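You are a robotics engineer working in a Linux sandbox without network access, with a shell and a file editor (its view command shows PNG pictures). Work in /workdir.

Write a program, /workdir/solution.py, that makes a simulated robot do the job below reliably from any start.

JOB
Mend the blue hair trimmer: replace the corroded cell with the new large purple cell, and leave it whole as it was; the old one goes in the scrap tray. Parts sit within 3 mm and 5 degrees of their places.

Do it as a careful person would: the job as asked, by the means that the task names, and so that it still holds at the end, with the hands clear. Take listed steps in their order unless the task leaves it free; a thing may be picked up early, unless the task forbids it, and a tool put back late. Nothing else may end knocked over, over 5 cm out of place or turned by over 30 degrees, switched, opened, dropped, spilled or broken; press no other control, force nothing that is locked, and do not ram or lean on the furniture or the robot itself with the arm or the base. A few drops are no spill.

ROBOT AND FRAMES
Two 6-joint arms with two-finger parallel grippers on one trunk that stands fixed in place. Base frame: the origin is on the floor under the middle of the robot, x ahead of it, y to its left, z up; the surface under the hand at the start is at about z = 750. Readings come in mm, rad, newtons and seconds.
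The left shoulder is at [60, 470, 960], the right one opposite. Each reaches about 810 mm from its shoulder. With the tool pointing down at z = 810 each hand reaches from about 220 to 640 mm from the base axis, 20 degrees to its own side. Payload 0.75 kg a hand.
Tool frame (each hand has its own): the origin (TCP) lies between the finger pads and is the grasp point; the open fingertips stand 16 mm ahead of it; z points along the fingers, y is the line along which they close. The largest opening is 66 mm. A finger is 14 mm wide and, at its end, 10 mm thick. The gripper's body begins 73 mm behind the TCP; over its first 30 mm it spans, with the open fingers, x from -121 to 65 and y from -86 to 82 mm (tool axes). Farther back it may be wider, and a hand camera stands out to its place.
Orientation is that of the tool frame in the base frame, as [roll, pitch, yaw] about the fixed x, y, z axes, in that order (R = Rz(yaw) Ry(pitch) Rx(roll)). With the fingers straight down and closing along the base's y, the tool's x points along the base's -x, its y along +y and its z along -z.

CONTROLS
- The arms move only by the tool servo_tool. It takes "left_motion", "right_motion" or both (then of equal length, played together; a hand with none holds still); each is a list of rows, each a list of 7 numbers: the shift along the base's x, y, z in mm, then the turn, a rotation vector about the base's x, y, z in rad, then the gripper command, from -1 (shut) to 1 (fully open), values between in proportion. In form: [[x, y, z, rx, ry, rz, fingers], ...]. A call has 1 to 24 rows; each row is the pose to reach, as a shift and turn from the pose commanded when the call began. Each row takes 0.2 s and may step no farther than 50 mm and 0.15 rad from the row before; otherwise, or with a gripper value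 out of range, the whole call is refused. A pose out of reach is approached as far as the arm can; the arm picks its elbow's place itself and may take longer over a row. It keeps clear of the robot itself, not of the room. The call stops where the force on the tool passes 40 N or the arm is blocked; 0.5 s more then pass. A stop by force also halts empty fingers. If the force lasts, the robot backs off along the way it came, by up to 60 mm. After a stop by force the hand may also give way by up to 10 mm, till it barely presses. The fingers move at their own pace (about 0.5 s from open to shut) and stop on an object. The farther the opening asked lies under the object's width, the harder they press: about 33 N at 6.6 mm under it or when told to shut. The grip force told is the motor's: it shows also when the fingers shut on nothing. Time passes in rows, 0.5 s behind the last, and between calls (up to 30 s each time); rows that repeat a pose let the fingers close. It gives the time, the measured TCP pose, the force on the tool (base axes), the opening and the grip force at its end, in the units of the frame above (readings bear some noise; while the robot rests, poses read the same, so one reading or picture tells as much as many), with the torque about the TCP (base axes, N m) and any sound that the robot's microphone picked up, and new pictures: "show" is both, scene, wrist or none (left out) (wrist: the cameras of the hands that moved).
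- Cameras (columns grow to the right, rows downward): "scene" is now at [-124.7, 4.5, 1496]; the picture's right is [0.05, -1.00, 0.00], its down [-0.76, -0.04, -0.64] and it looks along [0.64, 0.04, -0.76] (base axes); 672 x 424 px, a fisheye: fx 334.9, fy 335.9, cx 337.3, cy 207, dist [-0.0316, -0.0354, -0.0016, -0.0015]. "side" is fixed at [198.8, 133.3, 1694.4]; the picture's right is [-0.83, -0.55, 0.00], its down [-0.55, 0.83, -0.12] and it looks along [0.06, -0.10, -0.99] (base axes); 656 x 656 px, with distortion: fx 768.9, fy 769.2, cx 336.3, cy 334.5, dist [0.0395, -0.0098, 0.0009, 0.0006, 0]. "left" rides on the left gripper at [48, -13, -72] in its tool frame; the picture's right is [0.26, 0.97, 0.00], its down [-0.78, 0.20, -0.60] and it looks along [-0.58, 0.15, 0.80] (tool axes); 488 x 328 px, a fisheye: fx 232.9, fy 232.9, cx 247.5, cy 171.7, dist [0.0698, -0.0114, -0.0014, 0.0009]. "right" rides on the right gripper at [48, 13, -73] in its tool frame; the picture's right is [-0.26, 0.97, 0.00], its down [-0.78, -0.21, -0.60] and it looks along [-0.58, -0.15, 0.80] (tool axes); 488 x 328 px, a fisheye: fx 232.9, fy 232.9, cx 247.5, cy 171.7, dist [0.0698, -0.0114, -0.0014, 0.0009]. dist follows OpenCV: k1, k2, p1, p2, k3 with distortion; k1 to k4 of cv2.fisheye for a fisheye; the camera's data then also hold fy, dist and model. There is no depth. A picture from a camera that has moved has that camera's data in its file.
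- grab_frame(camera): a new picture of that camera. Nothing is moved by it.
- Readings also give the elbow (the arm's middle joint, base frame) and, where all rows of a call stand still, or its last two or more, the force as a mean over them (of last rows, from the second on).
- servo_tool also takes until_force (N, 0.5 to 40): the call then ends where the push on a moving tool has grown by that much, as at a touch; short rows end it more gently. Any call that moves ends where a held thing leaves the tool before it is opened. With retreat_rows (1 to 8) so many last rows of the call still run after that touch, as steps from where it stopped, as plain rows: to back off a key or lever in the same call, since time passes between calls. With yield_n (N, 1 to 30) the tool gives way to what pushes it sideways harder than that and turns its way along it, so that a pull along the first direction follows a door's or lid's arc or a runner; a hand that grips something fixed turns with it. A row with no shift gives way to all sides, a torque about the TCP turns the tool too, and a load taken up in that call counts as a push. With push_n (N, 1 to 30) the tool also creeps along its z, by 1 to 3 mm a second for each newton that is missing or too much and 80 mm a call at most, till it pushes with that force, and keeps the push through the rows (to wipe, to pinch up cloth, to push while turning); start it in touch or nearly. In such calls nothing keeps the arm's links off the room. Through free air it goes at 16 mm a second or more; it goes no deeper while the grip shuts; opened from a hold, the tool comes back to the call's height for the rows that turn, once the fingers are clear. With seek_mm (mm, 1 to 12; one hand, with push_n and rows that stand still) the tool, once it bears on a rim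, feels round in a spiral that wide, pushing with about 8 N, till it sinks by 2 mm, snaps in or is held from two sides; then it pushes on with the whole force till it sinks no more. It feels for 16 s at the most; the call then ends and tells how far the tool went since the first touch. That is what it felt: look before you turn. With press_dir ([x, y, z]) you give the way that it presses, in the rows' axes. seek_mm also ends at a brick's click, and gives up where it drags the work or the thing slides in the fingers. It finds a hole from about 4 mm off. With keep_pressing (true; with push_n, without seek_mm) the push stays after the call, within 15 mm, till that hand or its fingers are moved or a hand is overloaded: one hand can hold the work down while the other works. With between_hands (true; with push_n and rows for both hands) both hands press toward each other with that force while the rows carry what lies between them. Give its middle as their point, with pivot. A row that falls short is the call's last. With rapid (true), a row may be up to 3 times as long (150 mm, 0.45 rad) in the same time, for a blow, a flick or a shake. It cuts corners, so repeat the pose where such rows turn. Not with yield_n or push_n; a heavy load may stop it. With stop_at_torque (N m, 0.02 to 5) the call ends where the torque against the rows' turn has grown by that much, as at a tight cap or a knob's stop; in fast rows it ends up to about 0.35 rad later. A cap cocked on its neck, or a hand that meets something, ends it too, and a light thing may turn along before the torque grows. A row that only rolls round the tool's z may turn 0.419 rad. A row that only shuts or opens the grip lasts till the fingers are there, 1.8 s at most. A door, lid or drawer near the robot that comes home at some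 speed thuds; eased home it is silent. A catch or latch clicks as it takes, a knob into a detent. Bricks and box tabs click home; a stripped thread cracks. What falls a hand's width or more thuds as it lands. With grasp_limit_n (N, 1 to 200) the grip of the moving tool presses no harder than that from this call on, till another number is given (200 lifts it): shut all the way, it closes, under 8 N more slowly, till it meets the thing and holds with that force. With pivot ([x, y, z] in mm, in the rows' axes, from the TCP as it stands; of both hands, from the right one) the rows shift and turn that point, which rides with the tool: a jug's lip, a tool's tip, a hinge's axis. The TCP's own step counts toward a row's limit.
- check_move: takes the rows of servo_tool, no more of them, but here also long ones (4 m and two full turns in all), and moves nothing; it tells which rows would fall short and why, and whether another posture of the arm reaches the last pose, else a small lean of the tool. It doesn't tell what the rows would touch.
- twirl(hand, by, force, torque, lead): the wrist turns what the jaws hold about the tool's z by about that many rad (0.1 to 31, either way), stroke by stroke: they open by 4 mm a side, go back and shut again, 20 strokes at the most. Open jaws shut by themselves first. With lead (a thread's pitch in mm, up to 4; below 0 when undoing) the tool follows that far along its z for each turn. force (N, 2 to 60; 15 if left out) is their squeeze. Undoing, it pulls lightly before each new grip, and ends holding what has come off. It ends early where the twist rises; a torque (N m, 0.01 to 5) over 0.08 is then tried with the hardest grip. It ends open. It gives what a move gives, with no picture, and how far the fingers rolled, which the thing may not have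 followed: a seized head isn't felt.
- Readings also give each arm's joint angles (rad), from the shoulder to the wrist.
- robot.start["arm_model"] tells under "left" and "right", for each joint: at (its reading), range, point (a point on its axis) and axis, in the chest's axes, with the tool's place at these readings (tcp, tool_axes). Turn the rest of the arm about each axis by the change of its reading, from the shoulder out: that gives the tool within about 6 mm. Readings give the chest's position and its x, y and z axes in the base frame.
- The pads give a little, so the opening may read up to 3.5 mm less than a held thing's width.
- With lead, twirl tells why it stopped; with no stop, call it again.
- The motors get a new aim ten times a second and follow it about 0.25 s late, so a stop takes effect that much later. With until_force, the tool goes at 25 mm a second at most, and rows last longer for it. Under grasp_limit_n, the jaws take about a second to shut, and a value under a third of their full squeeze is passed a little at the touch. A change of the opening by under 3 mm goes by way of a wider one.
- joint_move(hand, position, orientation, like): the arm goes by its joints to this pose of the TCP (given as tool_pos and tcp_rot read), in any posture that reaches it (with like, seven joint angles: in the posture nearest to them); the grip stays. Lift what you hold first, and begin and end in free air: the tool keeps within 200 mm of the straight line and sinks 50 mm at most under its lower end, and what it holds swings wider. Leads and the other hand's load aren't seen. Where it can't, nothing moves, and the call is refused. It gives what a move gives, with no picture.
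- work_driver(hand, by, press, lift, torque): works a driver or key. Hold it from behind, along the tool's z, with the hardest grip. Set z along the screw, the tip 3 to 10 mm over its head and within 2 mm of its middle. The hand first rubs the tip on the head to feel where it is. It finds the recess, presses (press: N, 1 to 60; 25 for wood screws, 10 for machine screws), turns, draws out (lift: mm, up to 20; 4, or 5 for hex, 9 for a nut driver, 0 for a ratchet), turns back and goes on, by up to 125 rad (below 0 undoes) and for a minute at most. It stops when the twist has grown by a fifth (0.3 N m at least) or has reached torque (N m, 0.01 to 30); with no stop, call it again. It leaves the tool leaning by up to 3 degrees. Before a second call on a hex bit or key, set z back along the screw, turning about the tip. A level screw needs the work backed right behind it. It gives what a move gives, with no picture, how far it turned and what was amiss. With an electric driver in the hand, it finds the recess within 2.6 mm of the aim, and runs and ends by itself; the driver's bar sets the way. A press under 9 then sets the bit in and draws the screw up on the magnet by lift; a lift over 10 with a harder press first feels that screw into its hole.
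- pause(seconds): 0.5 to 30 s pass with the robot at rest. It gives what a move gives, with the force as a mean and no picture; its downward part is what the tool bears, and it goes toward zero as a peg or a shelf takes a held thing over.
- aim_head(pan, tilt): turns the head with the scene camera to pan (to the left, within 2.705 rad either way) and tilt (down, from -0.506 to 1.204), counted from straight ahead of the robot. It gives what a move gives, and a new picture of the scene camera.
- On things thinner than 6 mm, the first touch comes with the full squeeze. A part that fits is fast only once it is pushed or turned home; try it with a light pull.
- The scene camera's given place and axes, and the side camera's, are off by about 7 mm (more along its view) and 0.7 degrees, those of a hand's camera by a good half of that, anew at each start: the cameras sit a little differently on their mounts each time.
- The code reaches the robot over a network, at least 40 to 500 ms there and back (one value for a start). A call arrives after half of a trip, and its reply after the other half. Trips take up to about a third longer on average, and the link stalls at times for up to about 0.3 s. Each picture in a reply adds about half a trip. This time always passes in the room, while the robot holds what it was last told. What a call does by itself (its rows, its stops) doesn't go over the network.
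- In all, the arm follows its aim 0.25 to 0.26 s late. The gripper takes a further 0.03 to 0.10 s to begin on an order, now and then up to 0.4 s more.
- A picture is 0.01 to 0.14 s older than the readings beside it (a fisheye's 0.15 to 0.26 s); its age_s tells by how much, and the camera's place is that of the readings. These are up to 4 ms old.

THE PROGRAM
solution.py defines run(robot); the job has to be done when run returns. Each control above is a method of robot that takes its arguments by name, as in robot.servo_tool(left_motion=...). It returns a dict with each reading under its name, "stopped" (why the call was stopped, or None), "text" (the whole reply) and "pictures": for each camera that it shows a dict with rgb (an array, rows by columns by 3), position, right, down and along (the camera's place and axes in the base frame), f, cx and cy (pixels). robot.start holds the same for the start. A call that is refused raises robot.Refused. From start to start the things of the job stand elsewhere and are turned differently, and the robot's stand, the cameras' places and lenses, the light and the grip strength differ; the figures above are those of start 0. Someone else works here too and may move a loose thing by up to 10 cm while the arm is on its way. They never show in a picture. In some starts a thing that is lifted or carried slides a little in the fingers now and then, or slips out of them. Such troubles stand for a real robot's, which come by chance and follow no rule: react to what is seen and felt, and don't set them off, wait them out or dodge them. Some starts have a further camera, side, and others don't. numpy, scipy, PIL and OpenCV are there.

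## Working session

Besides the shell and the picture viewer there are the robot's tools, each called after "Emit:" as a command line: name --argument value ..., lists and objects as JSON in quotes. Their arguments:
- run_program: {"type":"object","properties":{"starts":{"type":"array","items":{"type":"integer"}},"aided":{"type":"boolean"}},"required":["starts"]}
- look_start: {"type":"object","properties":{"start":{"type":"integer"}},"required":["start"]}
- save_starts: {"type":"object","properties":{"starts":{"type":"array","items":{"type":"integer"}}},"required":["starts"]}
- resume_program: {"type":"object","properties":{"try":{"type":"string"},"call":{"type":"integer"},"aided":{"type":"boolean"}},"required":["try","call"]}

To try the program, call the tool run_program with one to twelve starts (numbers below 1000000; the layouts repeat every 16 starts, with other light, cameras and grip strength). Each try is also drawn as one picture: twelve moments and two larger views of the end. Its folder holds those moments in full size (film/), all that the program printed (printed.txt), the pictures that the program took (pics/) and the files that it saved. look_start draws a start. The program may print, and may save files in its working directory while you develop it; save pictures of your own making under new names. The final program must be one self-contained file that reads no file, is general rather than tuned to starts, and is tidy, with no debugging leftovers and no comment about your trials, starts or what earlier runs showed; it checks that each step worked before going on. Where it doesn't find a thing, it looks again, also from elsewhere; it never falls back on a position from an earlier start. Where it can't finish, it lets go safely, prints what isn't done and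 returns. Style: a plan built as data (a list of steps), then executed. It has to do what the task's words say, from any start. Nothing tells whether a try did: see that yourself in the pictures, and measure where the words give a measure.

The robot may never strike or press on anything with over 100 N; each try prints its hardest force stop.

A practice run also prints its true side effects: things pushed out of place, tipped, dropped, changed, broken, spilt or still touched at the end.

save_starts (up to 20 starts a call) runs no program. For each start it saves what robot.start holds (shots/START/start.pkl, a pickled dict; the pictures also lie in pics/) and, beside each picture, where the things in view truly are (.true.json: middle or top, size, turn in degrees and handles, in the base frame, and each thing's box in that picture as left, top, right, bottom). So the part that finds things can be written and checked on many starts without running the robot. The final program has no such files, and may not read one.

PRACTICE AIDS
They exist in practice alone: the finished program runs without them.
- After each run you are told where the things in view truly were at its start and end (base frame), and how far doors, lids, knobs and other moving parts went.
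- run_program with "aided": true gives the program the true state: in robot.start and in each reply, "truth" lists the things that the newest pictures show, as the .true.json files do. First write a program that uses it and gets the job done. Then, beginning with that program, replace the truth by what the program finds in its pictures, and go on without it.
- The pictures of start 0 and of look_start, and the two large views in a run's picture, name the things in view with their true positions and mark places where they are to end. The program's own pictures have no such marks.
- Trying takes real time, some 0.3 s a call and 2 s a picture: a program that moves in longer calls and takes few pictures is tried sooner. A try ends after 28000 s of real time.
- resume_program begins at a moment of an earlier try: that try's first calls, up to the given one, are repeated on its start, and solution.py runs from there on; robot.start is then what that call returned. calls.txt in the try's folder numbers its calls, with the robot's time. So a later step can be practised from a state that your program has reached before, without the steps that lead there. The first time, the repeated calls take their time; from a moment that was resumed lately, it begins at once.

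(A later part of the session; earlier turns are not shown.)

Emit:
run_program --starts '[1,5,6,7,8,9,10,12,13,14,15]' --aided true

```text
start 1: the program ran to its end; ended at 566 s after 345 calls; force stops 0; side effects: none; picture: runs/030_start1/film.png
truly, at the start (base frame, mm): large trimmer shell middle [475.0, 71.0, 764.0], turned -90.0 degrees; large purple cell middle [374.0, 96.0, 759.0], turned 171.0 degrees; blue trimmer cover middle [475.0, 54.0, 769.0], turned -90.0 degrees; scrap tray top [380.0, -185.0, 754.0], turned -90.0 degrees; new parts tray middle [375.0, 220.0, 756.0], turned -90.0 degrees; scrap tray middle [380.0, -185.0, 762.0], turned -90.0 degrees; cell charger plug middle [625.0, 327.0, 806.0], turned 0.0 degrees; cell charger cord middle [634.0, 235.0, 757.0]; battery cell middle [605.0, -80.0, 759.0], turned 180.0 degrees; charger button middle [658.0, 120.0, 775.0], slid to -0.0 (shut 0.0, open 1.0); flux brush middle [568.0, -253.0, 754.0], turned -92.0 degrees; battery cell middle [605.0, -38.0, 759.0], turned 180.0 degrees; spare cell tray middle [605.0, -40.0, 754.0], turned 90.0 degrees; battery cell middle [605.0, 4.0, 759.0], turned 180.0 degrees; brass wool pot middle [634.0, -168.0, 766.0], turned 90.0 degrees; cell charger middle [670.0, 90.0, 768.0], turned -90.0 degrees
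truly, at the end (base frame, mm): large trimmer shell middle [475.0, 76.0, 764.0], turned -93.0 degrees; large purple cell middle [472.0, 23.0, 763.0], turned -93.0 degrees; blue trimmer cover middle [474.0, 58.0, 769.0], turned -93.0 degrees; corroded cell middle [382.0, -185.0, 763.0], turned 89.0 degrees; scrap tray top [380.0, -185.0, 754.0], turned -90.0 degrees; new parts tray middle [375.0, 220.0, 756.0], turned -90.0 degrees; scrap tray middle [380.0, -185.0, 762.0], turned -90.0 degrees; stubby screwdriver middle [568.0, -410.0, 766.0], turned 95.0 degrees; contact cleaner nozzle middle [634.0, -516.0, 964.0], slid to -0.0 (shut 0.0, open 3.0); flux brush middle [568.0, -253.0, 754.0], turned -92.0 degrees; contact cleaner can middle [634.0, -508.0, 853.0], turned 90.0 degrees; cell charger plug middle [625.0, 327.0, 806.0], turned 0.0 degrees; computer mouse middle [635.0, -350.0, 772.0], turned 174.0 degrees; clear tape roll middle [632.0, -448.0, 762.0], turned 90.0 degrees; flux tin lid middle [634.0, -248.0, 768.0], turned 90.0 degrees; flux tin middle [634.0, -248.0, 761.0], turned 90.0 degrees
truly, parts that move: charger button slides from 0 (shut) to 1 (open) mm: -0 at the start, -0 to -0 on the way, -0 at the end; contact cleaner nozzle slides from 0 (shut) to 3 (open) mm: -0 at the start, -0 to -0 on the way, -0 at the end; cell charger spring contact slides from -1 (shut) to 2 (open) mm: -0.6 at the start, -0.6 to -0.6 on the way, -0.6 at the end; combination pliers handle turns from 0 (shut) to 28 (open) degrees: 0 at the start, 0 to 0 on the way, 0 at the end
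Trouble: the cover doesn't come off
Done: the trimmer has its new cell and is closed; the corroded cell is in the scrap tray.
END calls 345 t 565.7 real 837 cpu 66

start 5: the program ran to its end; ended at 409 s after 275 calls; force stops 0; side effects: none; picture: runs/030_start5/film.png
truly, at the start (base frame, mm): large trimmer shell middle [408.0, 15.0, 764.0], turned -118.0 degrees; large purple cell middle [363.0, 272.0, 759.0], turned 120.0 degrees; blue trimmer cover middle [400.0, 0.0, 769.0], turned -118.0 degrees; scrap tray top [421.0, -165.0, 754.0], turned 104.0 degrees; scrap tray middle [421.0, -165.0, 762.0], turned 104.0 degrees; new parts tray middle [375.0, 170.0, 756.0], turned -90.0 degrees; battery cell middle [605.0, -130.0, 759.0], turned -180.0 degrees; battery cell middle [605.0, -88.0, 759.0], turned -180.0 degrees; spare cell tray middle [605.0, -90.0, 754.0], turned 90.0 degrees; battery cell middle [605.0, -46.0, 759.0], turned -180.0 degrees; flux brush middle [568.0, -303.0, 754.0], turned -92.0 degrees; brass wool pot middle [634.0, -218.0, 766.0], turned 90.0 degrees; cell charger plug middle [625.0, 277.0, 806.0], turned 0.0 degrees; cell charger cord middle [634.0, 185.0, 757.0]; flux tin lid middle [634.0, -298.0, 768.0], turned 90.0 degrees; flux tin middle [634.0, -298.0, 761.0], turned 90.0 degrees
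truly, at the end (base frame, mm): large trimmer shell middle [405.0, 23.0, 764.0], turned -118.0 degrees; large purple cell middle [380.0, -24.0, 763.0], turned -118.0 degrees; blue trimmer cover middle [397.0, 7.0, 769.0], turned -118.0 degrees; corroded cell middle [424.0, -165.0, 763.0], turned 102.0 degrees; scrap tray top [421.0, -165.0, 754.0], turned 104.0 degrees; new parts tray middle [375.0, 170.0, 756.0], turned -90.0 degrees; scrap tray middle [421.0, -165.0, 762.0], turned 104.0 degrees; stubby screwdriver middle [568.0, -460.0, 766.0], turned 95.0 degrees; flux brush middle [568.0, -303.0, 754.0], turned -92.0 degrees; contact cleaner nozzle middle [634.0, -566.0, 964.0], slid to -0.0 (shut 0.0, open 3.0); cell charger plug middle [625.0, 277.0, 806.0], turned 0.0 degrees; computer mouse middle [635.0, -400.0, 772.0], turned 174.0 degrees; contact cleaner can middle [634.0, -558.0, 853.0], turned 90.0 degrees; flux tin lid middle [634.0, -298.0, 768.0], turned 90.0 degrees; clear tape roll middle [632.0, -498.0, 762.0], turned 90.0 degrees; flux tin middle [634.0, -298.0, 761.0], turned 90.0 degrees
truly, parts that move: contact cleaner nozzle slides from 0 (shut) to 3 (open) mm: -0 at the start, -0 to -0 on the way, -0 at the end; charger button slides from 0 (shut) to 1 (open) mm: -0 at the start, -0 to -0 on the way, -0 at the end; cell charger spring contact slides from -1 (shut) to 2 (open) mm: -0.6 at the start, -0.6 to -0.6 on the way, -0.6 at the end
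Done: the trimmer has its new cell and is closed; the corroded cell is in the scrap tray.
END calls 275 t 408.9 real 568 cpu 41

start 6: the program ran to its end; ended at 655 s after 333 calls; force stops 2, the hardest at 50 N; side effects: none; picture: runs/030_start6/film.png
truly, at the start (base frame, mm): large trimmer shell middle [381.0, 90.0, 764.0], turned -63.0 degrees; large purple cell middle [368.0, 423.0, 759.0], turned 153.0 degrees; blue trimmer cover middle [389.0, 75.0, 769.0], turned -63.0 degrees; scrap tray top [330.0, -85.0, 754.0], turned -90.0 degrees; scrap tray middle [330.0, -85.0, 762.0], turned -90.0 degrees; new parts tray middle [325.0, 320.0, 756.0], turned -90.0 degrees; cell charger plug middle [575.0, 427.0, 806.0], turned 0.0 degrees; cell charger cord middle [584.0, 335.0, 757.0]; charger button middle [608.0, 220.0, 775.0], slid to -0.0 (shut 0.0, open 1.0); flux brush middle [518.0, -153.0, 754.0], turned -92.0 degrees; cell charger middle [620.0, 190.0, 768.0], turned -90.0 degrees; battery cell middle [555.0, 20.0, 759.0], turned -180.0 degrees; brass wool pot middle [584.0, -68.0, 766.0], turned 90.0 degrees; battery cell middle [555.0, 104.0, 759.0], turned -180.0 degrees; flux tin lid middle [584.0, -148.0, 768.0], turned 90.0 degrees; battery cell middle [555.0, 62.0, 759.0], turned -180.0 degrees
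truly, at the end (base frame, mm): large trimmer shell middle [373.0, 76.0, 764.0], turned -66.0 degrees; large purple cell middle [395.0, 28.0, 763.0], turned -67.0 degrees; blue trimmer cover middle [380.0, 60.0, 769.0], turned -66.0 degrees; corroded cell middle [297.0, -78.0, 763.0], turned 92.0 degrees; scrap tray top [330.0, -85.0, 754.0], turned -90.0 degrees; new parts tray middle [325.0, 320.0, 756.0], turned -90.0 degrees; contact cleaner nozzle middle [584.0, -416.0, 964.0], slid to -0.0 (shut 0.0, open 3.0); stubby screwdriver middle [518.0, -310.0, 766.0], turned 95.0 degrees; contact cleaner can middle [584.0, -408.0, 853.0], turned 90.0 degrees; cell charger plug middle [575.0, 427.0, 806.0], turned 0.0 degrees; stiff cleaning brush middle [522.0, -582.0, 754.0], turned 93.0 degrees; cell charger cord middle [584.0, 335.0, 757.0]; clear tape roll middle [582.0, -348.0, 762.0], turned 90.0 degrees; scrap tray middle [330.0, -85.0, 762.0], turned -90.0 degrees; computer mouse middle [585.0, -250.0, 772.0], turned 174.0 degrees; flux brush middle [518.0, -153.0, 754.0], turned -92.0 degrees
truly, parts that move: charger button slides from 0 (shut) to 1 (open) mm: -0 at the start, -0 to -0 on the way, -0 at the end; soldering iron button slides from 0 (shut) to 1 (open) mm: -0 at the start, -0 to -0 on the way, -0 at the end; contact cleaner nozzle slides from 0 (shut) to 3 (open) mm: -0 at the start, -0 to -0 on the way, -0 at the end; cell charger spring contact slides from -1 (shut) to 2 (open) mm: -0.6 at the start, -0.6 to -0.6 on the way, -0.6 at the end; combination pliers handle turns from 0 (shut) to 28 (open) degrees: 0 at the start, 0 to 0 on the way, 0 at the end
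Trouble: the fingers don't get round the trimmer
Trouble: stopped in row 2 (left hand): the force on the tool passed its limit at 44 N (the readings are from after the stop); the commanded pose is no
Trouble: stopped in row 1 (left hand): the force on the tool passed its limit at 50 N (the readings are from after the stop); the commanded pose is no
Done: the trimmer has its new cell and is closed; the corroded cell is in the scrap tray.
END calls 333 t 655.0 real 898 cpu 86

start 7: the program ran to its end; ended at 460 s after 315 calls; force stops 0; side effects: none; picture: runs/030_start7/film.png
truly, at the start (base frame, mm): large trimmer shell middle [357.0, 77.0, 764.0], turned -127.0 degrees; large purple cell middle [329.0, 199.0, 759.0], turned 11.0 degrees; blue trimmer cover middle [347.0, 63.0, 769.0], turned -127.0 degrees; scrap tray top [330.0, -135.0, 754.0], turned -90.0 degrees; scrap tray middle [330.0, -135.0, 762.0], turned -90.0 degrees; battery cell middle [555.0, -30.0, 759.0], turned 180.0 degrees; cell charger plug middle [575.0, 377.0, 806.0], turned 0.0 degrees; battery cell middle [555.0, 12.0, 759.0], turned 180.0 degrees; flux brush middle [518.0, -203.0, 754.0], turned -92.0 degrees; spare cell tray middle [555.0, 10.0, 754.0], turned 90.0 degrees; battery cell middle [555.0, 54.0, 759.0], turned 180.0 degrees; brass wool pot middle [584.0, -118.0, 766.0], turned 90.0 degrees; new parts tray middle [325.0, 270.0, 756.0], turned -90.0 degrees; flux tin lid middle [584.0, -198.0, 768.0], turned 90.0 degrees; flux tin middle [584.0, -198.0, 761.0], turned 90.0 degrees; cell charger cord middle [584.0, 285.0, 757.0]
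truly, at the end (base frame, mm): large trimmer shell middle [362.0, 72.0, 764.0], turned -126.0 degrees; large purple cell middle [331.0, 29.0, 763.0], turned -127.0 degrees; blue trimmer cover middle [352.0, 58.0, 769.0], turned -126.0 degrees; corroded cell middle [332.0, -133.0, 763.0], turned 89.0 degrees; scrap tray top [330.0, -135.0, 754.0], turned -90.0 degrees; new parts tray middle [325.0, 270.0, 756.0], turned -90.0 degrees; contact cleaner nozzle middle [584.0, -466.0, 964.0], slid to -0.0 (shut 0.0, open 3.0); stubby screwdriver middle [518.0, -360.0, 766.0], turned 95.0 degrees; contact cleaner can middle [584.0, -458.0, 853.0], turned 90.0 degrees; cell charger plug middle [575.0, 377.0, 806.0], turned 0.0 degrees; scrap tray middle [330.0, -135.0, 762.0], turned -90.0 degrees; clear tape roll middle [582.0, -398.0, 762.0], turned 90.0 degrees; computer mouse middle [585.0, -300.0, 772.0], turned 174.0 degrees; flux brush middle [518.0, -203.0, 754.0], turned -92.0 degrees; cell charger cord middle [584.0, 285.0, 757.0]; thermal pad blister pack middle [620.0, -535.0, 756.0], turned 78.0 degrees
truly, parts that move: contact cleaner nozzle slides from 0 (shut) to 3 (open) mm: -0 at the start, -0 to -0 on the way, -0 at the end; charger button slides from 0 (shut) to 1 (open) mm: -0 at the start, -0 to -0 on the way, -0 at the end; cell charger spring contact slides from -1 (shut) to 2 (open) mm: -0.6 at the start, -0.6 to -0.6 on the way, -0.6 at the end
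Done: the trimmer has its new cell and is closed; the corroded cell is in the scrap tray.
END calls 315 t 459.4 real 670 cpu 43

start 8: the program ran to its end; ended at 1119 s after 595 calls; force stops 0; side effects: none; picture: runs/030_start8/film.png
truly, at the start (base frame, mm): large trimmer shell middle [423.0, -24.0, 764.0], turned -129.0 degrees; large purple cell middle [387.0, 131.0, 759.0], turned 36.0 degrees; blue trimmer cover middle [412.0, -37.0, 769.0], turned -129.0 degrees; scrap tray top [430.0, -185.0, 754.0], turned -90.0 degrees; new parts tray middle [425.0, 220.0, 756.0], turned -90.0 degrees; scrap tray middle [430.0, -185.0, 762.0], turned -90.0 degrees; battery cell middle [655.0, 4.0, 759.0], turned 180.0 degrees; flux brush middle [618.0, -253.0, 754.0], turned -92.0 degrees
truly, at the end (base frame, mm): large trimmer shell middle [402.0, 30.0, 764.0], turned -112.0 degrees; large trimmer motor middle [414.0, 59.0, 763.0], turned -112.0 degrees; switch board middle [401.0, 27.0, 764.0], turned -112.0 degrees; large purple cell middle [382.0, -19.0, 763.0], turned -112.0 degrees; blue trimmer cover middle [429.0, -353.0, 760.0], turned -112.0 degrees; corroded cell middle [440.0, -187.0, 763.0], turned 87.0 degrees; scrap tray top [437.0, -191.0, 754.0], turned -92.0 degrees; new parts tray middle [425.0, 220.0, 756.0], turned -90.0 degrees; scrap tray middle [437.0, -191.0, 762.0], turned -92.0 degrees; stubby screwdriver middle [618.0, -410.0, 766.0], turned 95.0 degrees; flux brush middle [618.0, -253.0, 754.0], turned -92.0 degrees; contact cleaner nozzle middle [684.0, -516.0, 964.0], slid to -0.0 (shut 0.0, open 3.0); cell charger plug middle [675.0, 327.0, 806.0], turned 0.0 degrees; contact cleaner can middle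 [684.0, -508.0, 853.0], turned 90.0 degrees
truly, parts that move: contact cleaner nozzle slides from 0 (shut) to 3 (open) mm: -0 at the start, -0 to -0 on the way, -0 at the end; charger button slides from 0 (shut) to 1 (open) mm: -0 at the start, -0 to -0 on the way, -0 at the end; cell charger spring contact slides from -1 (shut) to 2 (open) mm: -0.6 at the start, -0.6 to -0.6 on the way, -0.6 at the end; combination pliers handle turns from 0 (shut) to 28 (open) degrees: 0 at the start, 0 to 0 on the way, 0 at the end
Trouble: the cover doesn't come off
Trouble: stopped in row 11 (right hand): the held thing left the tool; the commanded pose is now the measured one
Trouble: the cover lies elsewhere
Trouble: the fingers didn't close on the cover
Trouble: the trimmer isn't where it was
Trouble: the right arm fell short
Trouble: the fingers don't get round the cover
Trouble: the fingers don't get round the cover
Trouble: the fingers don't get round the cover
Trouble: the cover doesn't go down into its seat
Trouble: the cover doesn't go down into its seat
Trouble: the cover doesn't go down into its seat
Not done: put the cover back on; put the trimmer back where it lay; take the hands clear
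END calls 595 t 1119.2 real 1358 cpu 145

start 9: the program ran to its end; ended at 437 s after 306 calls; force stops 0; side effects: none; picture: runs/030_start9/film.png
truly, at the start (base frame, mm): large trimmer shell middle [387.0, -56.0, 764.0], turned -168.0 degrees; large purple cell middle [318.0, 45.0, 759.0], turned 77.0 degrees; blue trimmer cover middle [370.0, -59.0, 769.0], turned -168.0 degrees; scrap tray top [380.0, -235.0, 754.0], turned -90.0 degrees; new parts tray middle [375.0, 170.0, 756.0], turned -90.0 degrees; scrap tray middle [380.0, -235.0, 762.0], turned -90.0 degrees; flux brush middle [568.0, -303.0, 754.0], turned -92.0 degrees; battery cell middle [605.0, -130.0, 759.0], turned 180.0 degrees; battery cell middle [605.0, -88.0, 759.0], turned 180.0 degrees
truly, at the end (base frame, mm): large trimmer shell middle [388.0, -56.0, 764.0], turned -172.0 degrees; large trimmer motor middle [419.0, -51.0, 763.0], turned -172.0 degrees; switch board middle [385.0, -56.0, 764.0], turned -172.0 degrees; large purple cell middle [336.0, -63.0, 763.0], turned -171.0 degrees; blue trimmer cover middle [371.0, -58.0, 769.0], turned -172.0 degrees; corroded cell middle [383.0, -232.0, 763.0], turned 91.0 degrees; scrap tray top [380.0, -235.0, 754.0], turned -90.0 degrees; scrap tray middle [380.0, -235.0, 762.0], turned -90.0 degrees; new parts tray middle [375.0, 170.0, 756.0], turned -90.0 degrees; stubby screwdriver middle [568.0, -460.0, 766.0], turned 95.0 degrees; flux brush middle [568.0, -303.0, 754.0], turned -92.0 degrees; contact cleaner nozzle middle [634.0, -566.0, 964.0], slid to -0.0 (shut 0.0, open 3.0); contact cleaner can middle [634.0, -558.0, 853.0], turned 90.0 degrees; computer mouse middle [635.0, -400.0, 772.0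], turned 174.0 degrees; cell charger plug middle [625.0, 277.0, 806.0], turned 0.0 degrees; clear tape roll middle [632.0, -498.0, 762.0], turned 90.0 degrees
truly, parts that move: contact cleaner nozzle slides from 0 (shut) to 3 (open) mm: -0 at the start, -0 to -0 on the way, -0 at the end; charger button slides from 0 (shut) to 1 (open) mm: -0 at the start, -0 to -0 on the way, -0 at the end; cell charger spring contact slides from -1 (shut) to 2 (open) mm: -0.6 at the start, -0.6 to -0.6 on the way, -0.6 at the end
Trouble: stopped in row 6 (right hand): the held thing left the tool; the commanded pose is now the measured one
Done: the trimmer has its new cell and is closed; the corroded cell is in the scrap tray.
END calls 306 t 437.0 real 623 cpu 38

start 10: the program ran to its end; ended at 417 s after 269 calls; force stops 0; side effects: none; picture: runs/030_start10/film.png
truly, at the start (base frame, mm): large trimmer shell middle [396.0, -44.0, 764.0], turned -129.0 degrees; large purple cell middle [278.0, 6.0, 759.0], turned -82.0 degrees; blue trimmer cover middle [385.0, -58.0, 769.0], turned -129.0 degrees; scrap tray top [330.0, -235.0, 754.0], turned -90.0 degrees; new parts tray middle [325.0, 170.0, 756.0], turned -90.0 degrees; scrap tray middle [330.0, -235.0, 762.0], turned -90.0 degrees; battery cell middle [555.0, -46.0, 759.0], turned 180.0 degrees; flux brush middle [518.0, -303.0, 754.0], turned -92.0 degrees; charger button middle [608.0, 70.0, 775.0], slid to -0.0 (shut 0.0, open 1.0); battery cell middle [555.0, -88.0, 759.0], turned 180.0 degrees; battery cell middle [555.0, -130.0, 759.0], turned 180.0 degrees; spare cell tray middle [555.0, -90.0, 754.0], turned 90.0 degrees; brass wool pot middle [584.0, -218.0, 766.0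], turned 90.0 degrees; flux tin lid middle [584.0, -298.0, 768.0], turned 90.0 degrees; cell charger cord middle [584.0, 185.0, 757.0]; cell charger middle [620.0, 40.0, 768.0], turned -90.0 degrees
truly, at the end (base frame, mm): large trimmer shell middle [401.0, -38.0, 764.0], turned -131.0 degrees; large trimmer motor middle [422.0, -14.0, 763.0], turned -131.0 degrees; switch board middle [399.0, -41.0, 764.0], turned -131.0 degrees; large purple cell middle [367.0, -78.0, 763.0], turned -130.0 degrees; blue trimmer cover middle [390.0, -51.0, 769.0], turned -131.0 degrees; corroded cell middle [334.0, -231.0, 763.0], turned 90.0 degrees; scrap tray top [330.0, -235.0, 754.0], turned -90.0 degrees; scrap tray middle [330.0, -235.0, 762.0], turned -90.0 degrees; new parts tray middle [325.0, 170.0, 756.0], turned -90.0 degrees; stubby screwdriver middle [518.0, -460.0, 766.0], turned 95.0 degrees; flux brush middle [518.0, -303.0, 754.0], turned -92.0 degrees; contact cleaner nozzle middle [584.0, -566.0, 964.0], slid to -0.0 (shut 0.0, open 3.0); computer mouse middle [585.0, -400.0, 772.0], turned 174.0 degrees; contact cleaner can middle [584.0, -558.0, 853.0], turned 90.0 degrees; flux tin lid middle [584.0, -298.0, 768.0], turned 90.0 degrees; cell charger plug middle [575.0, 277.0, 806.0], turned 0.0 degrees
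truly, parts that move: charger button slides from 0 (shut) to 1 (open) mm: -0 at the start, -0 to -0 on the way, -0 at the end; contact cleaner nozzle slides from 0 (shut) to 3 (open) mm: -0 at the start, -0 to -0 on the way, -0 at the end; cell charger spring contact slides from -1 (shut) to 2 (open) mm: -0.6 at the start, -0.6 to -0.6 on the way, -0.6 at the end; combination pliers handle turns from 0 (shut) to 28 (open) degrees: 0 at the start, 0 to 0 on the way, 0 at the end
Done: the trimmer has its new cell and is closed; the corroded cell is in the scrap tray.
END calls 269 t 417.2 real 595 cpu 48

start 12: the program ran to its end; ended at 449 s after 310 calls; force stops 0; side effects: none; picture: runs/030_start12/film.png
truly, at the start (base frame, mm): large trimmer shell middle [405.0, 95.0, 764.0], turned -118.0 degrees; large purple cell middle [296.0, 244.0, 759.0], turned 116.0 degrees; blue trimmer cover middle [397.0, 80.0, 769.0], turned -118.0 degrees; scrap tray top [380.0, -135.0, 754.0], turned -90.0 degrees; scrap tray middle [380.0, -135.0, 762.0], turned -90.0 degrees; new parts tray middle [375.0, 270.0, 756.0], turned -90.0 degrees; battery cell middle [605.0, -30.0, 759.0], turned 180.0 degrees; flux brush middle [568.0, -203.0, 754.0], turned -92.0 degrees; cell charger plug middle [625.0, 377.0, 806.0], turned 0.0 degrees; battery cell middle [605.0, 12.0, 759.0], turned 180.0 degrees; spare cell tray middle [605.0, 10.0, 754.0], turned 90.0 degrees; brass wool pot middle [634.0, -118.0, 766.0], turned 90.0 degrees; battery cell middle [605.0, 54.0, 759.0], turned 180.0 degrees; cell charger cord middle [634.0, 285.0, 757.0]; flux tin lid middle [634.0, -198.0, 768.0], turned 90.0 degrees; flux tin middle [634.0, -198.0, 761.0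], turned 90.0 degrees
truly, at the end (base frame, mm): large trimmer shell middle [408.0, 89.0, 764.0], turned -119.0 degrees; large purple cell middle [383.0, 43.0, 763.0], turned -119.0 degrees; blue trimmer cover middle [400.0, 74.0, 769.0], turned -119.0 degrees; corroded cell middle [388.0, -133.0, 763.0], turned 89.0 degrees; scrap tray top [380.0, -135.0, 754.0], turned -90.0 degrees; new parts tray middle [376.0, 270.0, 756.0], turned -89.0 degrees; scrap tray middle [380.0, -135.0, 762.0], turned -90.0 degrees; stubby screwdriver middle [568.0, -360.0, 766.0], turned 95.0 degrees; contact cleaner nozzle middle [634.0, -466.0, 964.0], slid to -0.0 (shut 0.0, open 3.0); cell charger plug middle [625.0, 377.0, 806.0], turned 0.0 degrees; contact cleaner can middle [634.0, -458.0, 853.0], turned 90.0 degrees; clear tape roll middle [632.0, -398.0, 762.0], turned 90.0 degrees; flux brush middle [568.0, -203.0, 754.0], turned -92.0 degrees; cell charger cord middle [634.0, 285.0, 757.0]; computer mouse middle [635.0, -300.0, 772.0], turned 174.0 degrees; stiff cleaning brush middle [572.0, -632.0, 754.0], turned 93.0 degrees
truly, parts that move: contact cleaner nozzle slides from 0 (shut) to 3 (open) mm: -0 at the start, -0 to -0 on the way, -0 at the end; charger button slides from 0 (shut) to 1 (open) mm: -0 at the start, -0 to -0 on the way, -0 at the end; cell charger spring contact slides from -1 (shut) to 2 (open) mm: -0.6 at the start, -0.6 to -0.6 on the way, -0.6 at the end; soldering iron button slides from 0 (shut) to 1 (open) mm: -0 at the start, -0 to -0 on the way, -0 at the end
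Trouble: the cover lies elsewhere
Done: the trimmer has its new cell and is closed; the corroded cell is in the scrap tray.
END calls 310 t 448.9 real 676 cpu 59

start 13: the program ran to its end; ended at 422 s after 242 calls; force stops 0; side effects: none; picture: runs/030_start13/film.png
truly, at the start (base frame, mm): large trimmer shell middle [388.0, -22.0, 764.0], turned -84.0 degrees; large purple cell middle [314.0, -13.0, 759.0], turned -111.0 degrees; blue trimmer cover middle [390.0, -40.0, 769.0], turned -84.0 degrees; scrap tray top [380.0, -235.0, 754.0], turned -90.0 degrees; scrap tray middle [380.0, -235.0, 762.0], turned -90.0 degrees; new parts tray middle [375.0, 170.0, 756.0], turned -90.0 degrees; flux brush middle [568.0, -303.0, 754.0], turned -92.0 degrees; battery cell middle [605.0, -130.0, 759.0], turned -180.0 degrees; battery cell middle [605.0, -88.0, 759.0], turned -180.0 degrees; spare cell tray middle [605.0, -90.0, 754.0], turned 90.0 degrees; brass wool pot middle [634.0, -218.0, 766.0], turned 90.0 degrees; battery cell middle [605.0, -46.0, 759.0], turned -180.0 degrees; flux tin lid middle [634.0, -298.0, 768.0], turned 90.0 degrees; flux tin middle [634.0, -298.0, 761.0], turned 90.0 degrees; charger button middle [658.0, 70.0, 775.0], slid to -0.0 (shut 0.0, open 1.0); cell charger plug middle [625.0, 277.0, 806.0], turned 0.0 degrees
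truly, at the end (base frame, mm): large trimmer shell middle [382.0, -20.0, 764.0], turned -89.0 degrees; large trimmer motor middle [381.0, 12.0, 763.0], turned -89.0 degrees; switch board middle [382.0, -23.0, 764.0], turned -89.0 degrees; large purple cell middle [383.0, -73.0, 763.0], turned -87.0 degrees; blue trimmer cover middle [383.0, -37.0, 769.0], turned -89.0 degrees; corroded cell middle [386.0, -234.0, 763.0], turned 90.0 degrees; scrap tray top [380.0, -235.0, 754.0], turned -90.0 degrees; scrap tray middle [380.0, -235.0, 762.0], turned -90.0 degrees; new parts tray middle [375.0, 170.0, 756.0], turned -90.0 degrees; stubby screwdriver middle [568.0, -460.0, 766.0], turned 95.0 degrees; flux brush middle [568.0, -303.0, 754.0], turned -92.0 degrees; contact cleaner nozzle middle [634.0, -566.0, 964.0], slid to -0.0 (shut 0.0, open 3.0); cell charger plug middle [625.0, 277.0, 806.0], turned 0.0 degrees; contact cleaner can middle [634.0, -558.0, 853.0], turned 90.0 degrees; computer mouse middle [635.0, -400.0, 772.0], turned 174.0 degrees; clear tape roll middle [632.0, -498.0, 762.0], turned 90.0 degrees
truly, parts that move: charger button slides from 0 (shut) to 1 (open) mm: -0 at the start, -0 to -0 on the way, -0 at the end; contact cleaner nozzle slides from 0 (shut) to 3 (open) mm: -0 at the start, -0 to -0 on the way, -0 at the end; cell charger spring contact slides from -1 (shut) to 2 (open) mm: -0.6 at the start, -0.6 to -0.6 on the way, -0.6 at the end
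Trouble: the cover lies elsewhere
Done: the trimmer has its new cell and is closed; the corroded cell is in the scrap tray.
END calls 242 t 421.7 real 593 cpu 55

start 14: the program ran to its end; ended at 328 s after 213 calls; force stops 0; side effects: none; picture: runs/030_start14/film.png
truly, at the start (base frame, mm): large trimmer shell middle [427.0, 4.0, 764.0], turned -103.0 degrees; large purple cell middle [542.0, -110.0, 759.0], turned 77.0 degrees; blue trimmer cover middle [423.0, -12.0, 769.0], turned -103.0 degrees; scrap tray top [430.0, -235.0, 754.0], turned -90.0 degrees; new parts tray middle [425.0, 170.0, 756.0], turned -90.0 degrees; scrap tray middle [430.0, -235.0, 762.0], turned -90.0 degrees; cell charger plug middle [675.0, 277.0, 806.0], turned 0.0 degrees; cell charger cord middle [684.0, 185.0, 757.0]; battery cell middle [655.0, -46.0, 759.0], turned 180.0 degrees
truly, at the end (base frame, mm): large trimmer shell middle [425.0, 6.0, 764.0], turned -106.0 degrees; large trimmer motor middle [434.0, 37.0, 763.0], turned -106.0 degrees; switch board middle [424.0, 3.0, 764.0], turned -106.0 degrees; large purple cell middle [410.0, -44.0, 763.0], turned -106.0 degrees; blue trimmer cover middle [420.0, -10.0, 769.0], turned -106.0 degrees; corroded cell middle [435.0, -233.0, 763.0], turned 89.0 degrees; scrap tray top [430.0, -235.0, 754.0], turned -90.0 degrees; scrap tray middle [430.0, -235.0, 762.0], turned -90.0 degrees; new parts tray middle [425.0, 170.0, 756.0], turned -90.0 degrees; stubby screwdriver middle [618.0, -460.0, 766.0], turned 95.0 degrees; flux brush middle [618.0, -303.0, 754.0], turned -92.0 degrees; contact cleaner nozzle middle [684.0, -566.0, 964.0], slid to -0.0 (shut 0.0, open 3.0)
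truly, parts that move: contact cleaner nozzle slides from 0 (shut) to 3 (open) mm: -0 at the start, -0 to -0 on the way, -0 at the end; charger button slides from 0 (shut) to 1 (open) mm: -0 at the start, -0 to -0 on the way, -0 at the end; combination pliers handle turns from 0 (shut) to 28 (open) degrees: 0 at the start, 0 to 0 on the way, 0 at the end; soldering iron button slides from 0 (shut) to 1 (open) mm: -0 at the start, -0 to -0 on the way, -0 at the end
Done: the trimmer has its new cell and is closed; the corroded cell is in the scrap tray.
END calls 213 t 328.3 real 489 cpu 32

start 15: the program ran to its end; ended at 473 s after 323 calls; force stops 0; side effects: none; picture: runs/030_start15/film.png
truly, at the start (base frame, mm): large trimmer shell middle [400.0, 100.0, 764.0], turned -38.0 degrees; large purple cell middle [281.0, 388.0, 759.0], turned 149.0 degrees; blue trimmer cover middle [414.0, 89.0, 769.0], turned -38.0 degrees; scrap tray top [308.0, -48.0, 754.0], turned -179.0 degrees; scrap tray middle [308.0, -48.0, 762.0], turned -179.0 degrees; new parts tray middle [325.0, 270.0, 756.0], turned -90.0 degrees; battery cell middle [555.0, -30.0, 759.0], turned 180.0 degrees; battery cell middle [555.0, 12.0, 759.0], turned 180.0 degrees; spare cell tray middle [555.0, 10.0, 754.0], turned 90.0 degrees; cell charger plug middle [575.0, 377.0, 806.0], turned 0.0 degrees; battery cell middle [555.0, 54.0, 759.0], turned 180.0 degrees; brass wool pot middle [584.0, -118.0, 766.0], turned 90.0 degrees; cell charger cord middle [584.0, 285.0, 757.0]; flux brush middle [518.0, -203.0, 754.0], turned -92.0 degrees; charger button middle [608.0, 170.0, 775.0], slid to -0.0 (shut 0.0, open 1.0); flux tin lid middle [584.0, -198.0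, 768.0], turned 90.0 degrees
truly, at the end (base frame, mm): large trimmer shell middle [397.0, 96.0, 764.0], turned -37.0 degrees; large purple cell middle [439.0, 64.0, 763.0], turned -37.0 degrees; blue trimmer cover middle [411.0, 85.0, 769.0], turned -37.0 degrees; corroded cell middle [310.0, -47.0, 763.0], turned 0.0 degrees; scrap tray top [308.0, -48.0, 754.0], turned -179.0 degrees; new parts tray middle [325.0, 270.0, 756.0], turned -90.0 degrees; stubby screwdriver middle [518.0, -360.0, 766.0], turned 95.0 degrees; contact cleaner nozzle middle [584.0, -466.0, 964.0], slid to -0.0 (shut 0.0, open 3.0); cell charger plug middle [575.0, 377.0, 806.0], turned 0.0 degrees; contact cleaner can middle [584.0, -458.0, 853.0], turned 90.0 degrees; clear tape roll middle [582.0, -398.0, 762.0], turned 90.0 degrees; flux brush middle [518.0, -203.0, 754.0], turned -92.0 degrees; computer mouse middle [585.0, -300.0, 772.0], turned 174.0 degrees; cell charger cord middle [584.0, 285.0, 757.0]; scrap tray middle [308.0, -48.0, 762.0], turned -179.0 degrees; flux tin lid middle [584.0, -198.0, 768.0], turned 90.0 degrees
truly, parts that move: charger button slides from 0 (shut) to 1 (open) mm: -0 at the start, -0 to -0 on the way, -0 at the end; contact cleaner nozzle slides from 0 (shut) to 3 (open) mm: -0 at the start, -0 to -0 on the way, -0 at the end; cell charger spring contact slides from -1 (shut) to 2 (open) mm: -0.6 at the start, -0.6 to -0.6 on the way, -0.6 at the end; soldering iron button slides from 0 (shut) to 1 (open) mm: -0 at the start, -0 to -0 on the way, -0 at the end
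Trouble: the cover doesn't come off
Done: the trimmer has its new cell and is closed; the corroded cell is in the scrap tray.
END calls 323 t 472.8 real 693 cpu 45
```

```bash
cd /workdir && for s in 1 8 15; do echo "== $s"; grep -B11 -A1 "doesn't come off" runs/030_start$s/out.txt | cut -c1-140; done; echo; grep -n -B14 -A3 "Trouble: stopped" runs/030_start6/out.txt | cut -c1-190; grep -B5 "don't get round" runs/030_start6/out.txt | cut -c1-190
```

```text
== 1
[55] see r closed 0.99/146 at [441.8  10.8 754.9] -112.8 d=[-5.1 10.2  4.9] [-0.9  1.6 -1.4] err=[0. 0. 0.] [0. 0. 0.]
[57] see r closed 0.97/191 at [431.9   8.4 751.2] -111.4 d=[0.8 1.5 1.2] [-0.8  0.6 -0. ] err=[-10.1   1.   -4.1] [-1.6  0.3  1.4]
[62] see r closed 0.97/192 at [431.7   9.3 751.5] -111.6 d=[0.1 1.  1.5] [ 0.3  0.8 -0. ] err=[-11.8   2.9  -5.2] [-2.3 -0.6  1.2]
[66] at grasp r t=95.3 e=[ 0.8 -0.4 -0.8] [0.2 0.2 0. ] F=[-6.4  2.5 -2.8] w=65.9 m=0.31
[67] gripped r t=96.9 e=[ 1.4  0.2 -0.3] [ 0.2 -0.   0. ] F=[-3.6  2.1 -0.1] w=45.1 m=0.32
[68] !! t=98.5 ['heard: pop']
[69] pull 5 r t=99.7 e=[ 1.2 -1.4 -0.4] [-0.2 -0.5 -0.1] F=[-5.6  0.1 -0.5] w=45.1 m=0.32
[70] pull 10 r t=101.0 e=[ 2.5 -1.8  0.1] [-0.4 -1.  -0. ] F=[-5.6 -0.4 -2.6] w=45.1 m=0.32
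[71] pull 16 r t=102.6 e=[ 4.1 -3.1  0.9] [-0.5 -1.6  0. ] F=[-11.    1.7  -5.7] w=45.1 m=0.32
[72] pull 24 r t=104.1 e=[ 5.5 -3.7  2.5] [-0.8 -2.3 -0.1] F=[-6.2  1.6 -6.4] w=45.1 m=0.32
[73] pull 45.0 r t=106.3 e=[ 8.2 -5.   4.3] [-1.1 -3.3 -0.2] F=[-20.2   6.6 -17.5] w=45.1 m=0.33
Trouble: the cover doesn't come off
[90] see l closed 0.91/68 at [425.6  10.8 749.8] -112.1 d=[ 0.8 -5.3 -0.2] [-1.1 -2.2 -0.5] err=[-3.9  2.4  4.6] [-0.1  2.3  2.8]
== 8
[60] see r closed 0.99/143 at [406.7  18.9 750.6] -110.8 d=[-0.9  3.9  0.6] [ 1.2 -0.2 -0.6] err=[ 2.2 -2.7 -3. ] [-0.9  0.4 -2.3]
[62] see r closed 0.97/191 at [403.1  19.  750.9] -110.2 d=[0.4 0.3 0.9] [ 0.7  0.4 -0. ] err=[-0.1 -3.2 -3.6] [-0.5  1.  -1.7]
[69] see r closed 0.98/190 at [402.6  19.5 751.4] -110.4 d=[ 0.1 -0.3  1.4] [ 0.4  0.6 -0.2] err=[ 0.1 -2.6 -4.3] [-0.6  1.3 -1.8]
[73] at grasp r t=129.9 e=[ 0.2 -0.5 -0.6] [ 0.  -0.1  0.1] F=[ 3.9 -1.6  1.1] w=65.9 m=0.28
[74] gripped r t=131.8 e=[ 0.1  0.1 -1.8] [-0.1 -0.1  0.1] F=[0.1 0.6 3. ] w=44.9 m=0.28
[76] pull 5 r t=135.0 e=[ 0.1 -0.5  0.2] [-0.1 -0.2 -0.3] F=[-3.1  0.5 -6.8] w=44.9 m=0.28
[77] pull 10 r t=136.5 e=[ 1.3 -1.4  0.7] [-0.3 -0.6 -0.1] F=[-12.2   2.2  -7.2] w=44.9 m=0.29
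[78] pull 16 r t=138.0 e=[ 4.9 -3.1  1.6] [-0.7 -1.3 -0.1] F=[-14.6   3.5  -8.8] w=44.9 m=0.30
[79] pull 24 r t=139.7 e=[ 5.6 -3.1  3. ] [-0.8 -2.  -0.1] F=[ -7.1   1.6 -13.1] w=44.9 m=0.32
[80] !! t=142.0 ['heard: pop']
[80] pull 45.0 r t=142.0 e=[ 7.7 -4.5  5.8] [-1.3 -3.3 -0.3] F=[-16.7   4.1 -17.1] w=44.9 m=0.31
Trouble: the cover doesn't come off
[97] see l closed 0.84/68 at [399.   25.1 750.4] -110.9 d=[-4.  -5.7  0.4] [-0.1 -1.7 -0.6] err=[-8.2  0.9 -3.1] [ 4.9 -1.5  0. ]
== 15
[51] gripped l t=73.8 e=[ 0.9  2.9 -2. ] [ 0.3 -0.4 -0.1] F=[ 1.3 -0.1  2.8] w=41.1 m=0.31
[53] see r closed 0.97/141 at [297.  120.  752.5] -99.3 d=[-2.2 -5.   2.5] [-2.4 -0.6 -3.3] err=[0. 0. 0.] [0. 0. 0.]
[55] see r closed 0.89/168 at [300.5 116.7 750. ] -96.3 d=[ 0.8 -1.1  0. ] [-0.7  0.3 -0.2] err=[ 2.7 -3.1 -2.7] [ 0.3 -2.   3.1]
[61] see r closed 0.95/190 at [300.6 116.  748.5] -96.1 d=[ 1.5 -0.9 -1.5] [-0.7  0.2 -0. ] err=[ 3.6 -2.2 -2.8] [ 0.1 -1.9  3.4]
[65] at grasp r t=92.7 e=[-0.1 -0.7 -0. ] [-0.3  0.  -0. ] F=[ 3.5 -1.2  1.8] w=65.7 m=0.21
[66] gripped r t=94.1 e=[-0.   0.2 -0.3] [-0.3 -0.  -0.2] F=[ 9.9 -4.1  3.4] w=45.1 m=0.21
[68] pull 5 r t=96.6 e=[ 0.  -0.3  0.1] [ 0.1 -0.1 -0.3] F=[-10.4   3.9  -7.7] w=45.1 m=0.21
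[69] pull 10 r t=97.8 e=[ 0.8 -0.8  0.6] [-0.2 -0.4 -0.3] F=[-13.2   3.6 -10.7] w=45.1 m=0.21
[70] pull 16 r t=99.0 e=[ 1.8 -1.5  0.9] [-0.5 -0.7 -0.3] F=[-14.5   3.6 -11.4] w=45.1 m=0.21
[71] pull 24 r t=100.5 e=[ 3.5 -2.9  1.8] [-0.5 -1.5 -0.6] F=[-17.5   3.2 -12.1] w=45.1 m=0.19
[72] pull 45.0 r t=102.7 e=[ 6.8 -5.3  3.8] [-0.9 -3.  -0.5] F=[-22.    5.9 -19.6] w=45.1 m=0.18
Trouble: the cover doesn't come off
[89] see l closed 0.88/70 at [299.  116.3 749.6] -95.2 d=[ 1.3 -2.5 -0.4] [ 0.7 -1.7  0.8] err=[-7.2  0.2 -2. ] [ 2.5 -3.6 -2.7]

39-[89] lower 3 r t=158.8 e=[-1.   2.1  5. ] [ 0.2  0.2 -0.5] F=[ 0.9 -1.9  3.7] w=45.5 m=0.39
40-[90] lower -1 r t=160.2 e=[-1.1  2.1  1.4] [ 0.5  0.3 -0. ] F=[ 0.9 -2.7  4.7] w=45.5 m=0.39
41-[91] lower -5 r t=161.5 e=[-1.2  3.1  1.1] [ 0.7  0.5 -0.2] F=[ 2.8 -2.5 11.4] w=45.5 m=0.39
42-[96] see r cover 0.98/147 at [ 438.5 -239.6  742.2] -92.6 d=[-1.4 12.   1.9] [ 3.8 -3.9  0.8] err=[0.1 3.2 0.3] [-4.2 -0.9  1.5]
43-STEP scrap_old_cell log 96 t 168.8
44-[101] see l loaded 0.79/203 at [312.4 102.1 745.7] -95.7 d=[ 18.4 -13.5 -14.1] [-2.9  1.9 -2.3] err=[ 4.  -8.3  5.3] [1.8 3.9 1.4]
45-[103] see l loaded 0.83/374 at [328.6 116.7 750. ] -93.9 d=[1.2 3.1 4. ] [ 9.4  1.5 -0.5] err=[13.2  7.9  5.8] [1.9 3.5 3.5]
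46-[107] see l loaded 0.72/368 at [327.2 115.  747.7] -93.1 d=[ 2.  -0.7  0.3] [ 2.6 -1.1  0.6] err=[13.1  8.7  3.6] [1.2 4.1 3.8]
47-[111] at grasp l t=210.9 e=[ 1.4 -2.5  3.9] [0.1 0.5 1. ] F=[10.1  4.7 19.1] w=65.8 m=0.10
48-Trouble: the fingers don't get round the trimmer
49-[118] see l loaded 0.87/269 at [328.4 119.7 746.8] -94.9 d=[-2.7 -0.1 -1. ] [-4.4  0.1 -1.4] err=[14.3 10.4  3.7] [1.2 4.5 3.6]
50-[120] see l loaded 0.77/353 at [328.  116.9 750.5] -94.8 d=[ 0.3 -0.5  2.4] [-8.   1.3 -0.9] err=[14.4  9.7  3.9] [0.2 4.8 4. ]
51-[125] see l loaded 0.79/398 at [331.6 116.6 747.2] -94.7 d=[ 0.   3.2 -1.1] [3.9 0.8 0. ] err=[14.4 10.1  2. ] [-0.3  4.6  3.9]
52-[127] !! t=253.0 ['stops so far: 1, the hardest at 44 N', 'stopped in row 2 (left hand): the force on the tool passed its limit at 44 N (the readings are from after the stop); the command
53:Trouble: stopped in row 2 (left hand): the force on the tool passed its limit at 44 N (the readings are from after the stop); the commanded pose is now the measured one
54-[134] see l loaded 0.82/247 at [329.1 116.5 748.4] -94.2 d=[ 0.2 -2.3  0.4] [-3.4 -0.8  0.5] err=[14.3 10.1  2.6] [-0.4  4.7  4. ]
55-[136] see l loaded 0.81/368 at [331.6 116.4 748.1] -94.5 d=[ 0.2  1.2 -0.2] [ 4.4  0.3 -0.1] err=[13.9 10.2  2.5] [-0.5  3.8  4. ]
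56-[143] see l loaded 0.78/400 at [330.1 116.5 748.4] -94.3 d=[0.2 0.1 0.2] [ 2.7  0.5 -0.2] err=[12.5 10.5  2.5] [-0.6  4.   4.4]
57-[147] at grasp l t=296.2 e=[-0.1 -0.8  1.8] [0.  0.  0.3] F=[16.7 12.4 30. ] w=66.0 m=0.12
58-[148] !! t=297.4 ['stops so far: 2, the hardest at 50 N', 'stopped in row 1 (left hand): the force on the tool passed its limit at 50 N (the readings are from after the stop); the command
59:Trouble: stopped in row 1 (left hand): the force on the tool passed its limit at 50 N (the readings are from after the stop); the commanded pose is now the measured one
60-[157] see l loaded 0.85/253 at [329.2 115.6 747.6] -96.2 d=[ 1.2 -0.7 -0.5] [-2.3 -0.  -2.1] err=[12.4 10.8  2.4] [-0.7  4.1  4.5]
61-[159] see l loaded 0.79/360 at [328.  115.1 749.5] -96.6 d=[ 0.6 -1.4  1.4] [-6.3  0.3 -0.4] err=[12.5 10.9  2.6] [-0.8  4.   4.5]
62-[166] see l loaded 0.75/380 at [331.3 115.2 747.5] -96.6 d=[-0.1  1.8 -0.9] [3.1 0.2 0.1] err=[13.6 11.3  1.5] [-1.   3.8  4.2]
STEP scrap_old_cell log 96 t 168.8
[101] see l loaded 0.79/203 at [312.4 102.1 745.7] -95.7 d=[ 18.4 -13.5 -14.1] [-2.9  1.9 -2.3] err=[ 4.  -8.3  5.3] [1.8 3.9 1.4]
[103] see l loaded 0.83/374 at [328.6 116.7 750. ] -93.9 d=[1.2 3.1 4. ] [ 9.4  1.5 -0.5] err=[13.2  7.9  5.8] [1.9 3.5 3.5]
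[107] see l loaded 0.72/368 at [327.2 115.  747.7] -93.1 d=[ 2.  -0.7  0.3] [ 2.6 -1.1  0.6] err=[13.1  8.7  3.6] [1.2 4.1 3.8]
[111] at grasp l t=210.9 e=[ 1.4 -2.5  3.9] [0.1 0.5 1. ] F=[10.1  4.7 19.1] w=65.8 m=0.10
Trouble: the fingers don't get round the trimmer
```

```bash
cd /workdir && cat > tr.py <<'EOF'
import pickle,sys
d=sys.argv[1]; a,b=int(sys.argv[2]),int(sys.argv[3]); keys=sys.argv[4].split(',')
s,log=pickle.load(open(f'runs/{d}/log.pkl','rb')); last=None
for i in range(a,min(b,len(log))+1):
    r=log[i-1][2]; T=[t for t in r.get('truth') or [] if 'centre' in t and any(k in t['name'] for k in keys)]
    T.sort(key=lambda t:t['name'])
    x=' | '.join(f"{t['name'].split()[-1]} {[int(v) for v in t['centre']]} {t.get('yaw')} t{t.get('tilt')} {[int(v) for v in t['foot_top_z']]}" for t in T)
    if x!=last or len(sys.argv)>5:
        ex=' '.join(f"{h[0]}:{[round(v) for v in r[h+'_tool_pos']]} F{[round(v) for v in r[h+'_force']]} w{r[h+'_width']}" for h in ('left','right') if len(sys.argv)>5 and h[0] in sys.argv[5] and h+'_force' in r)
        print(i,x,ex,r.get('heard') or '')
    last=x
EOF
python tr.py 030_start1 66 76 shell,cover lr; python tr.py 030_start15 65 73 shell,cover lr; python tr.py 030_start8 73 81 shell,cover lr
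```

```text
66 cover [434, -8, 772] -112.0 t2 [760, 784] | shell [441, 8, 767] -112.0 t2 [750, 784] l:[466, 80, 773] F[2, -1, -3] w41.2 r:[448, 19, 786] F[5, 5, -3] w65.9 
67 cover [434, -8, 772] -113.0 t2 [760, 785] | shell [440, 8, 767] -113.0 t2 [750, 785] l:[466, 79, 773] F[1, -2, -1] w41.2 r:[448, 18, 786] F[3, 3, 0] w45.1 
68 cover [430, -6, 773] -113.0 t1 [762, 784] | shell [436, 10, 767] -113.0 t1 [751, 783] l:[463, 81, 770] F[1, -4, 4] w41.2 r:[444, 20, 786] F[2, 5, -2] w45.1 pop
69 cover [428, -6, 773] -113.0 t2 [761, 785] | shell [434, 9, 767] -113.0 t1 [751, 783] l:[461, 80, 770] F[0, -3, 3] w41.2 r:[443, 19, 785] F[2, 5, 0] w45.1 
70 cover [427, -7, 774] -113.0 t2 [761, 786] | shell [433, 8, 768] -113.0 t2 [750, 785] l:[460, 79, 769] F[0, -5, 4] w41.2 r:[442, 18, 786] F[2, 5, -3] w45.1 
71 cover [425, -9, 775] -113.0 t3 [762, 789] | shell [432, 7, 769] -113.0 t3 [750, 788] l:[459, 78, 769] F[0, -4, 7] w40.8 r:[440, 17, 787] F[6, 10, -6] w45.1 
72 cover [424, -10, 777] -113.0 t4 [762, 792] | shell [430, 6, 770] -113.0 t4 [749, 791] l:[457, 77, 769] F[-1, -3, 6] w40.8 r:[439, 16, 788] F[4, 5, -6] w45.1 
73 cover [422, -12, 780] -113.0 t5 [763, 797] | shell [428, 4, 772] -113.0 t6 [749, 795] l:[455, 74, 770] F[-1, -4, 6] w40.8 r:[437, 14, 790] F[14, 16, -18] w45.1 
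74 cover [427, -5, 774] -113.0 t2 [761, 787] | shell [434, 10, 767] -113.0 t2 [750, 784] l:[461, 82, 769] F[0, -3, 5] w40.8 r:[442, 20, 785] F[-1, 0, 3] w45.1 
75 cover [427, -5, 773] -113.0 t2 [761, 786] | shell [434, 10, 766] -113.0 t2 [750, 783] l:[461, 82, 769] F[-1, 0, 3] w40.8 r:[443, 20, 785] F[-1, 0, 4] w45.1 
76 cover [427, -6, 773] -113.0 t2 [760, 785] | shell [434, 10, 766] -113.0 t1 [750, 782] l:[462, 82, 769] F[-2, 1, 0] w42.6 r:[443, 20, 785] F[1, 0, 2] w45.1 
65 cover [298, 99, 770] -96.0 t0 [760, 779] | shell [300, 117, 764] -96.0 t0 [750, 778] l:[314, 196, 772] F[0, 0, 5] w41.1 r:[298, 132, 782] F[-2, -3, 2] w65.7 
66 cover [298, 99, 770] -96.0 t0 [760, 779] | shell [300, 117, 764] -96.0 t0 [750, 778] l:[314, 196, 772] F[1, 1, 4] w41.1 r:[299, 132, 782] F[-5, -9, 3] w45.1 
67 cover [298, 100, 770] -96.0 t0 [760, 779] | shell [299, 117, 764] -96.0 t0 [750, 778] l:[314, 196, 772] F[0, -2, 18] w41.1 r:[299, 132, 782] F[-4, -8, 2] w45.1 
68 cover [297, 100, 770] -97.0 t0 [760, 779] | shell [299, 117, 764] -97.0 t0 [750, 778] l:[314, 196, 772] F[-1, -2, 19] w41.1 r:[299, 132, 782] F[5, 10, -8] w45.1 
69 cover [296, 99, 770] -97.0 t0 [760, 780] | shell [298, 116, 765] -97.0 t0 [750, 779] l:[314, 195, 772] F[0, -3, 17] w41.1 r:[298, 132, 783] F[5, 13, -11] w45.1 
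70 cover [296, 98, 771] -97.0 t1 [760, 781] | shell [298, 115, 765] -97.0 t1 [750, 780] l:[313, 194, 772] F[0, -4, 16] w41.1 r:[297, 131, 783] F[5, 14, -11] w45.1 
71 cover [294, 97, 772] -97.0 t2 [760, 784] | shell [296, 114, 766] -97.0 t2 [750, 783] l:[311, 193, 772] F[-1, -5, 17] w41.1 r:[296, 129, 784] F[5, 17, -12] w45.1 
72 cover [291, 93, 775] -97.0 t3 [761, 789] | shell [293, 110, 768] -97.0 t3 [749, 788] l:[308, 189, 772] F[-2, -9, 18] w41.1 r:[293, 126, 786] F[8, 21, -20] w45.1 
73 cover [296, 99, 770] -97.0 t1 [760, 779] | shell [298, 116, 764] -97.0 t1 [750, 778] l:[313, 196, 772] F[0, 0, 16] w41.1 r:[298, 132, 782] F[-2, -3, 8] w45.1 
73 cover [397, 3, 771] -112.0 t1 [760, 782] | shell [404, 19, 766] -112.0 t1 [750, 782] l:[438, 92, 779] F[1, -1, -2] w41.5 r:[407, 35, 785] F[-3, -3, 1] w65.9 
74 cover [397, 4, 771] -113.0 t1 [760, 782] | shell [404, 20, 766] -113.0 t1 [750, 782] l:[439, 92, 779] F[1, 0, -2] w41.5 r:[407, 35, 784] F[0, 0, 3] w44.9 
75 cover [394, 5, 770] -113.0 t0 [760, 779] | shell [401, 21, 764] -113.0 t0 [750, 778] l:[436, 94, 776] F[0, -5, 9] w41.3 r:[404, 36, 782] F[0, 0, 1] w44.9 
76 cover [393, 5, 770] -113.0 t0 [760, 779] | shell [400, 21, 764] -113.0 t0 [750, 778] l:[435, 94, 776] F[2, -4, 9] w41.3 r:[404, 36, 782] F[2, 3, -7] w44.9 
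77 cover [392, 4, 770] -113.0 t0 [760, 780] | shell [399, 20, 765] -113.0 t0 [750, 779] l:[434, 93, 776] F[1, -5, 8] w41.3 r:[403, 35, 783] F[6, 11, -7] w44.9 
78 cover [389, 1, 772] -113.0 t1 [760, 783] | shell [396, 17, 766] -113.0 t1 [750, 782] l:[431, 90, 776] F[0, -6, 8] w41.3 r:[400, 33, 784] F[8, 12, -9] w44.9 
79 cover [389, 1, 774] -113.0 t2 [761, 786] | shell [395, 16, 767] -113.0 t2 [749, 785] l:[430, 90, 777] F[0, -5, 10] w41.3 r:[400, 32, 785] F[4, 6, -13] w44.9 
80 cover [387, -1, 777] -113.0 t4 [762, 793] | shell [393, 15, 770] -113.0 t4 [749, 791] l:[429, 88, 777] F[0, -6, 9] w41.3 r:[398, 30, 788] F[10, 14, -17] w44.9 pop
81 cover [393, 6, 771] -113.0 t1 [760, 781] | shell [399, 22, 764] -113.0 t0 [750, 778] l:[435, 96, 775] F[1, -3, 8] w41.3 r:[403, 37, 783] F[-1, 0, 5] w44.9 
```

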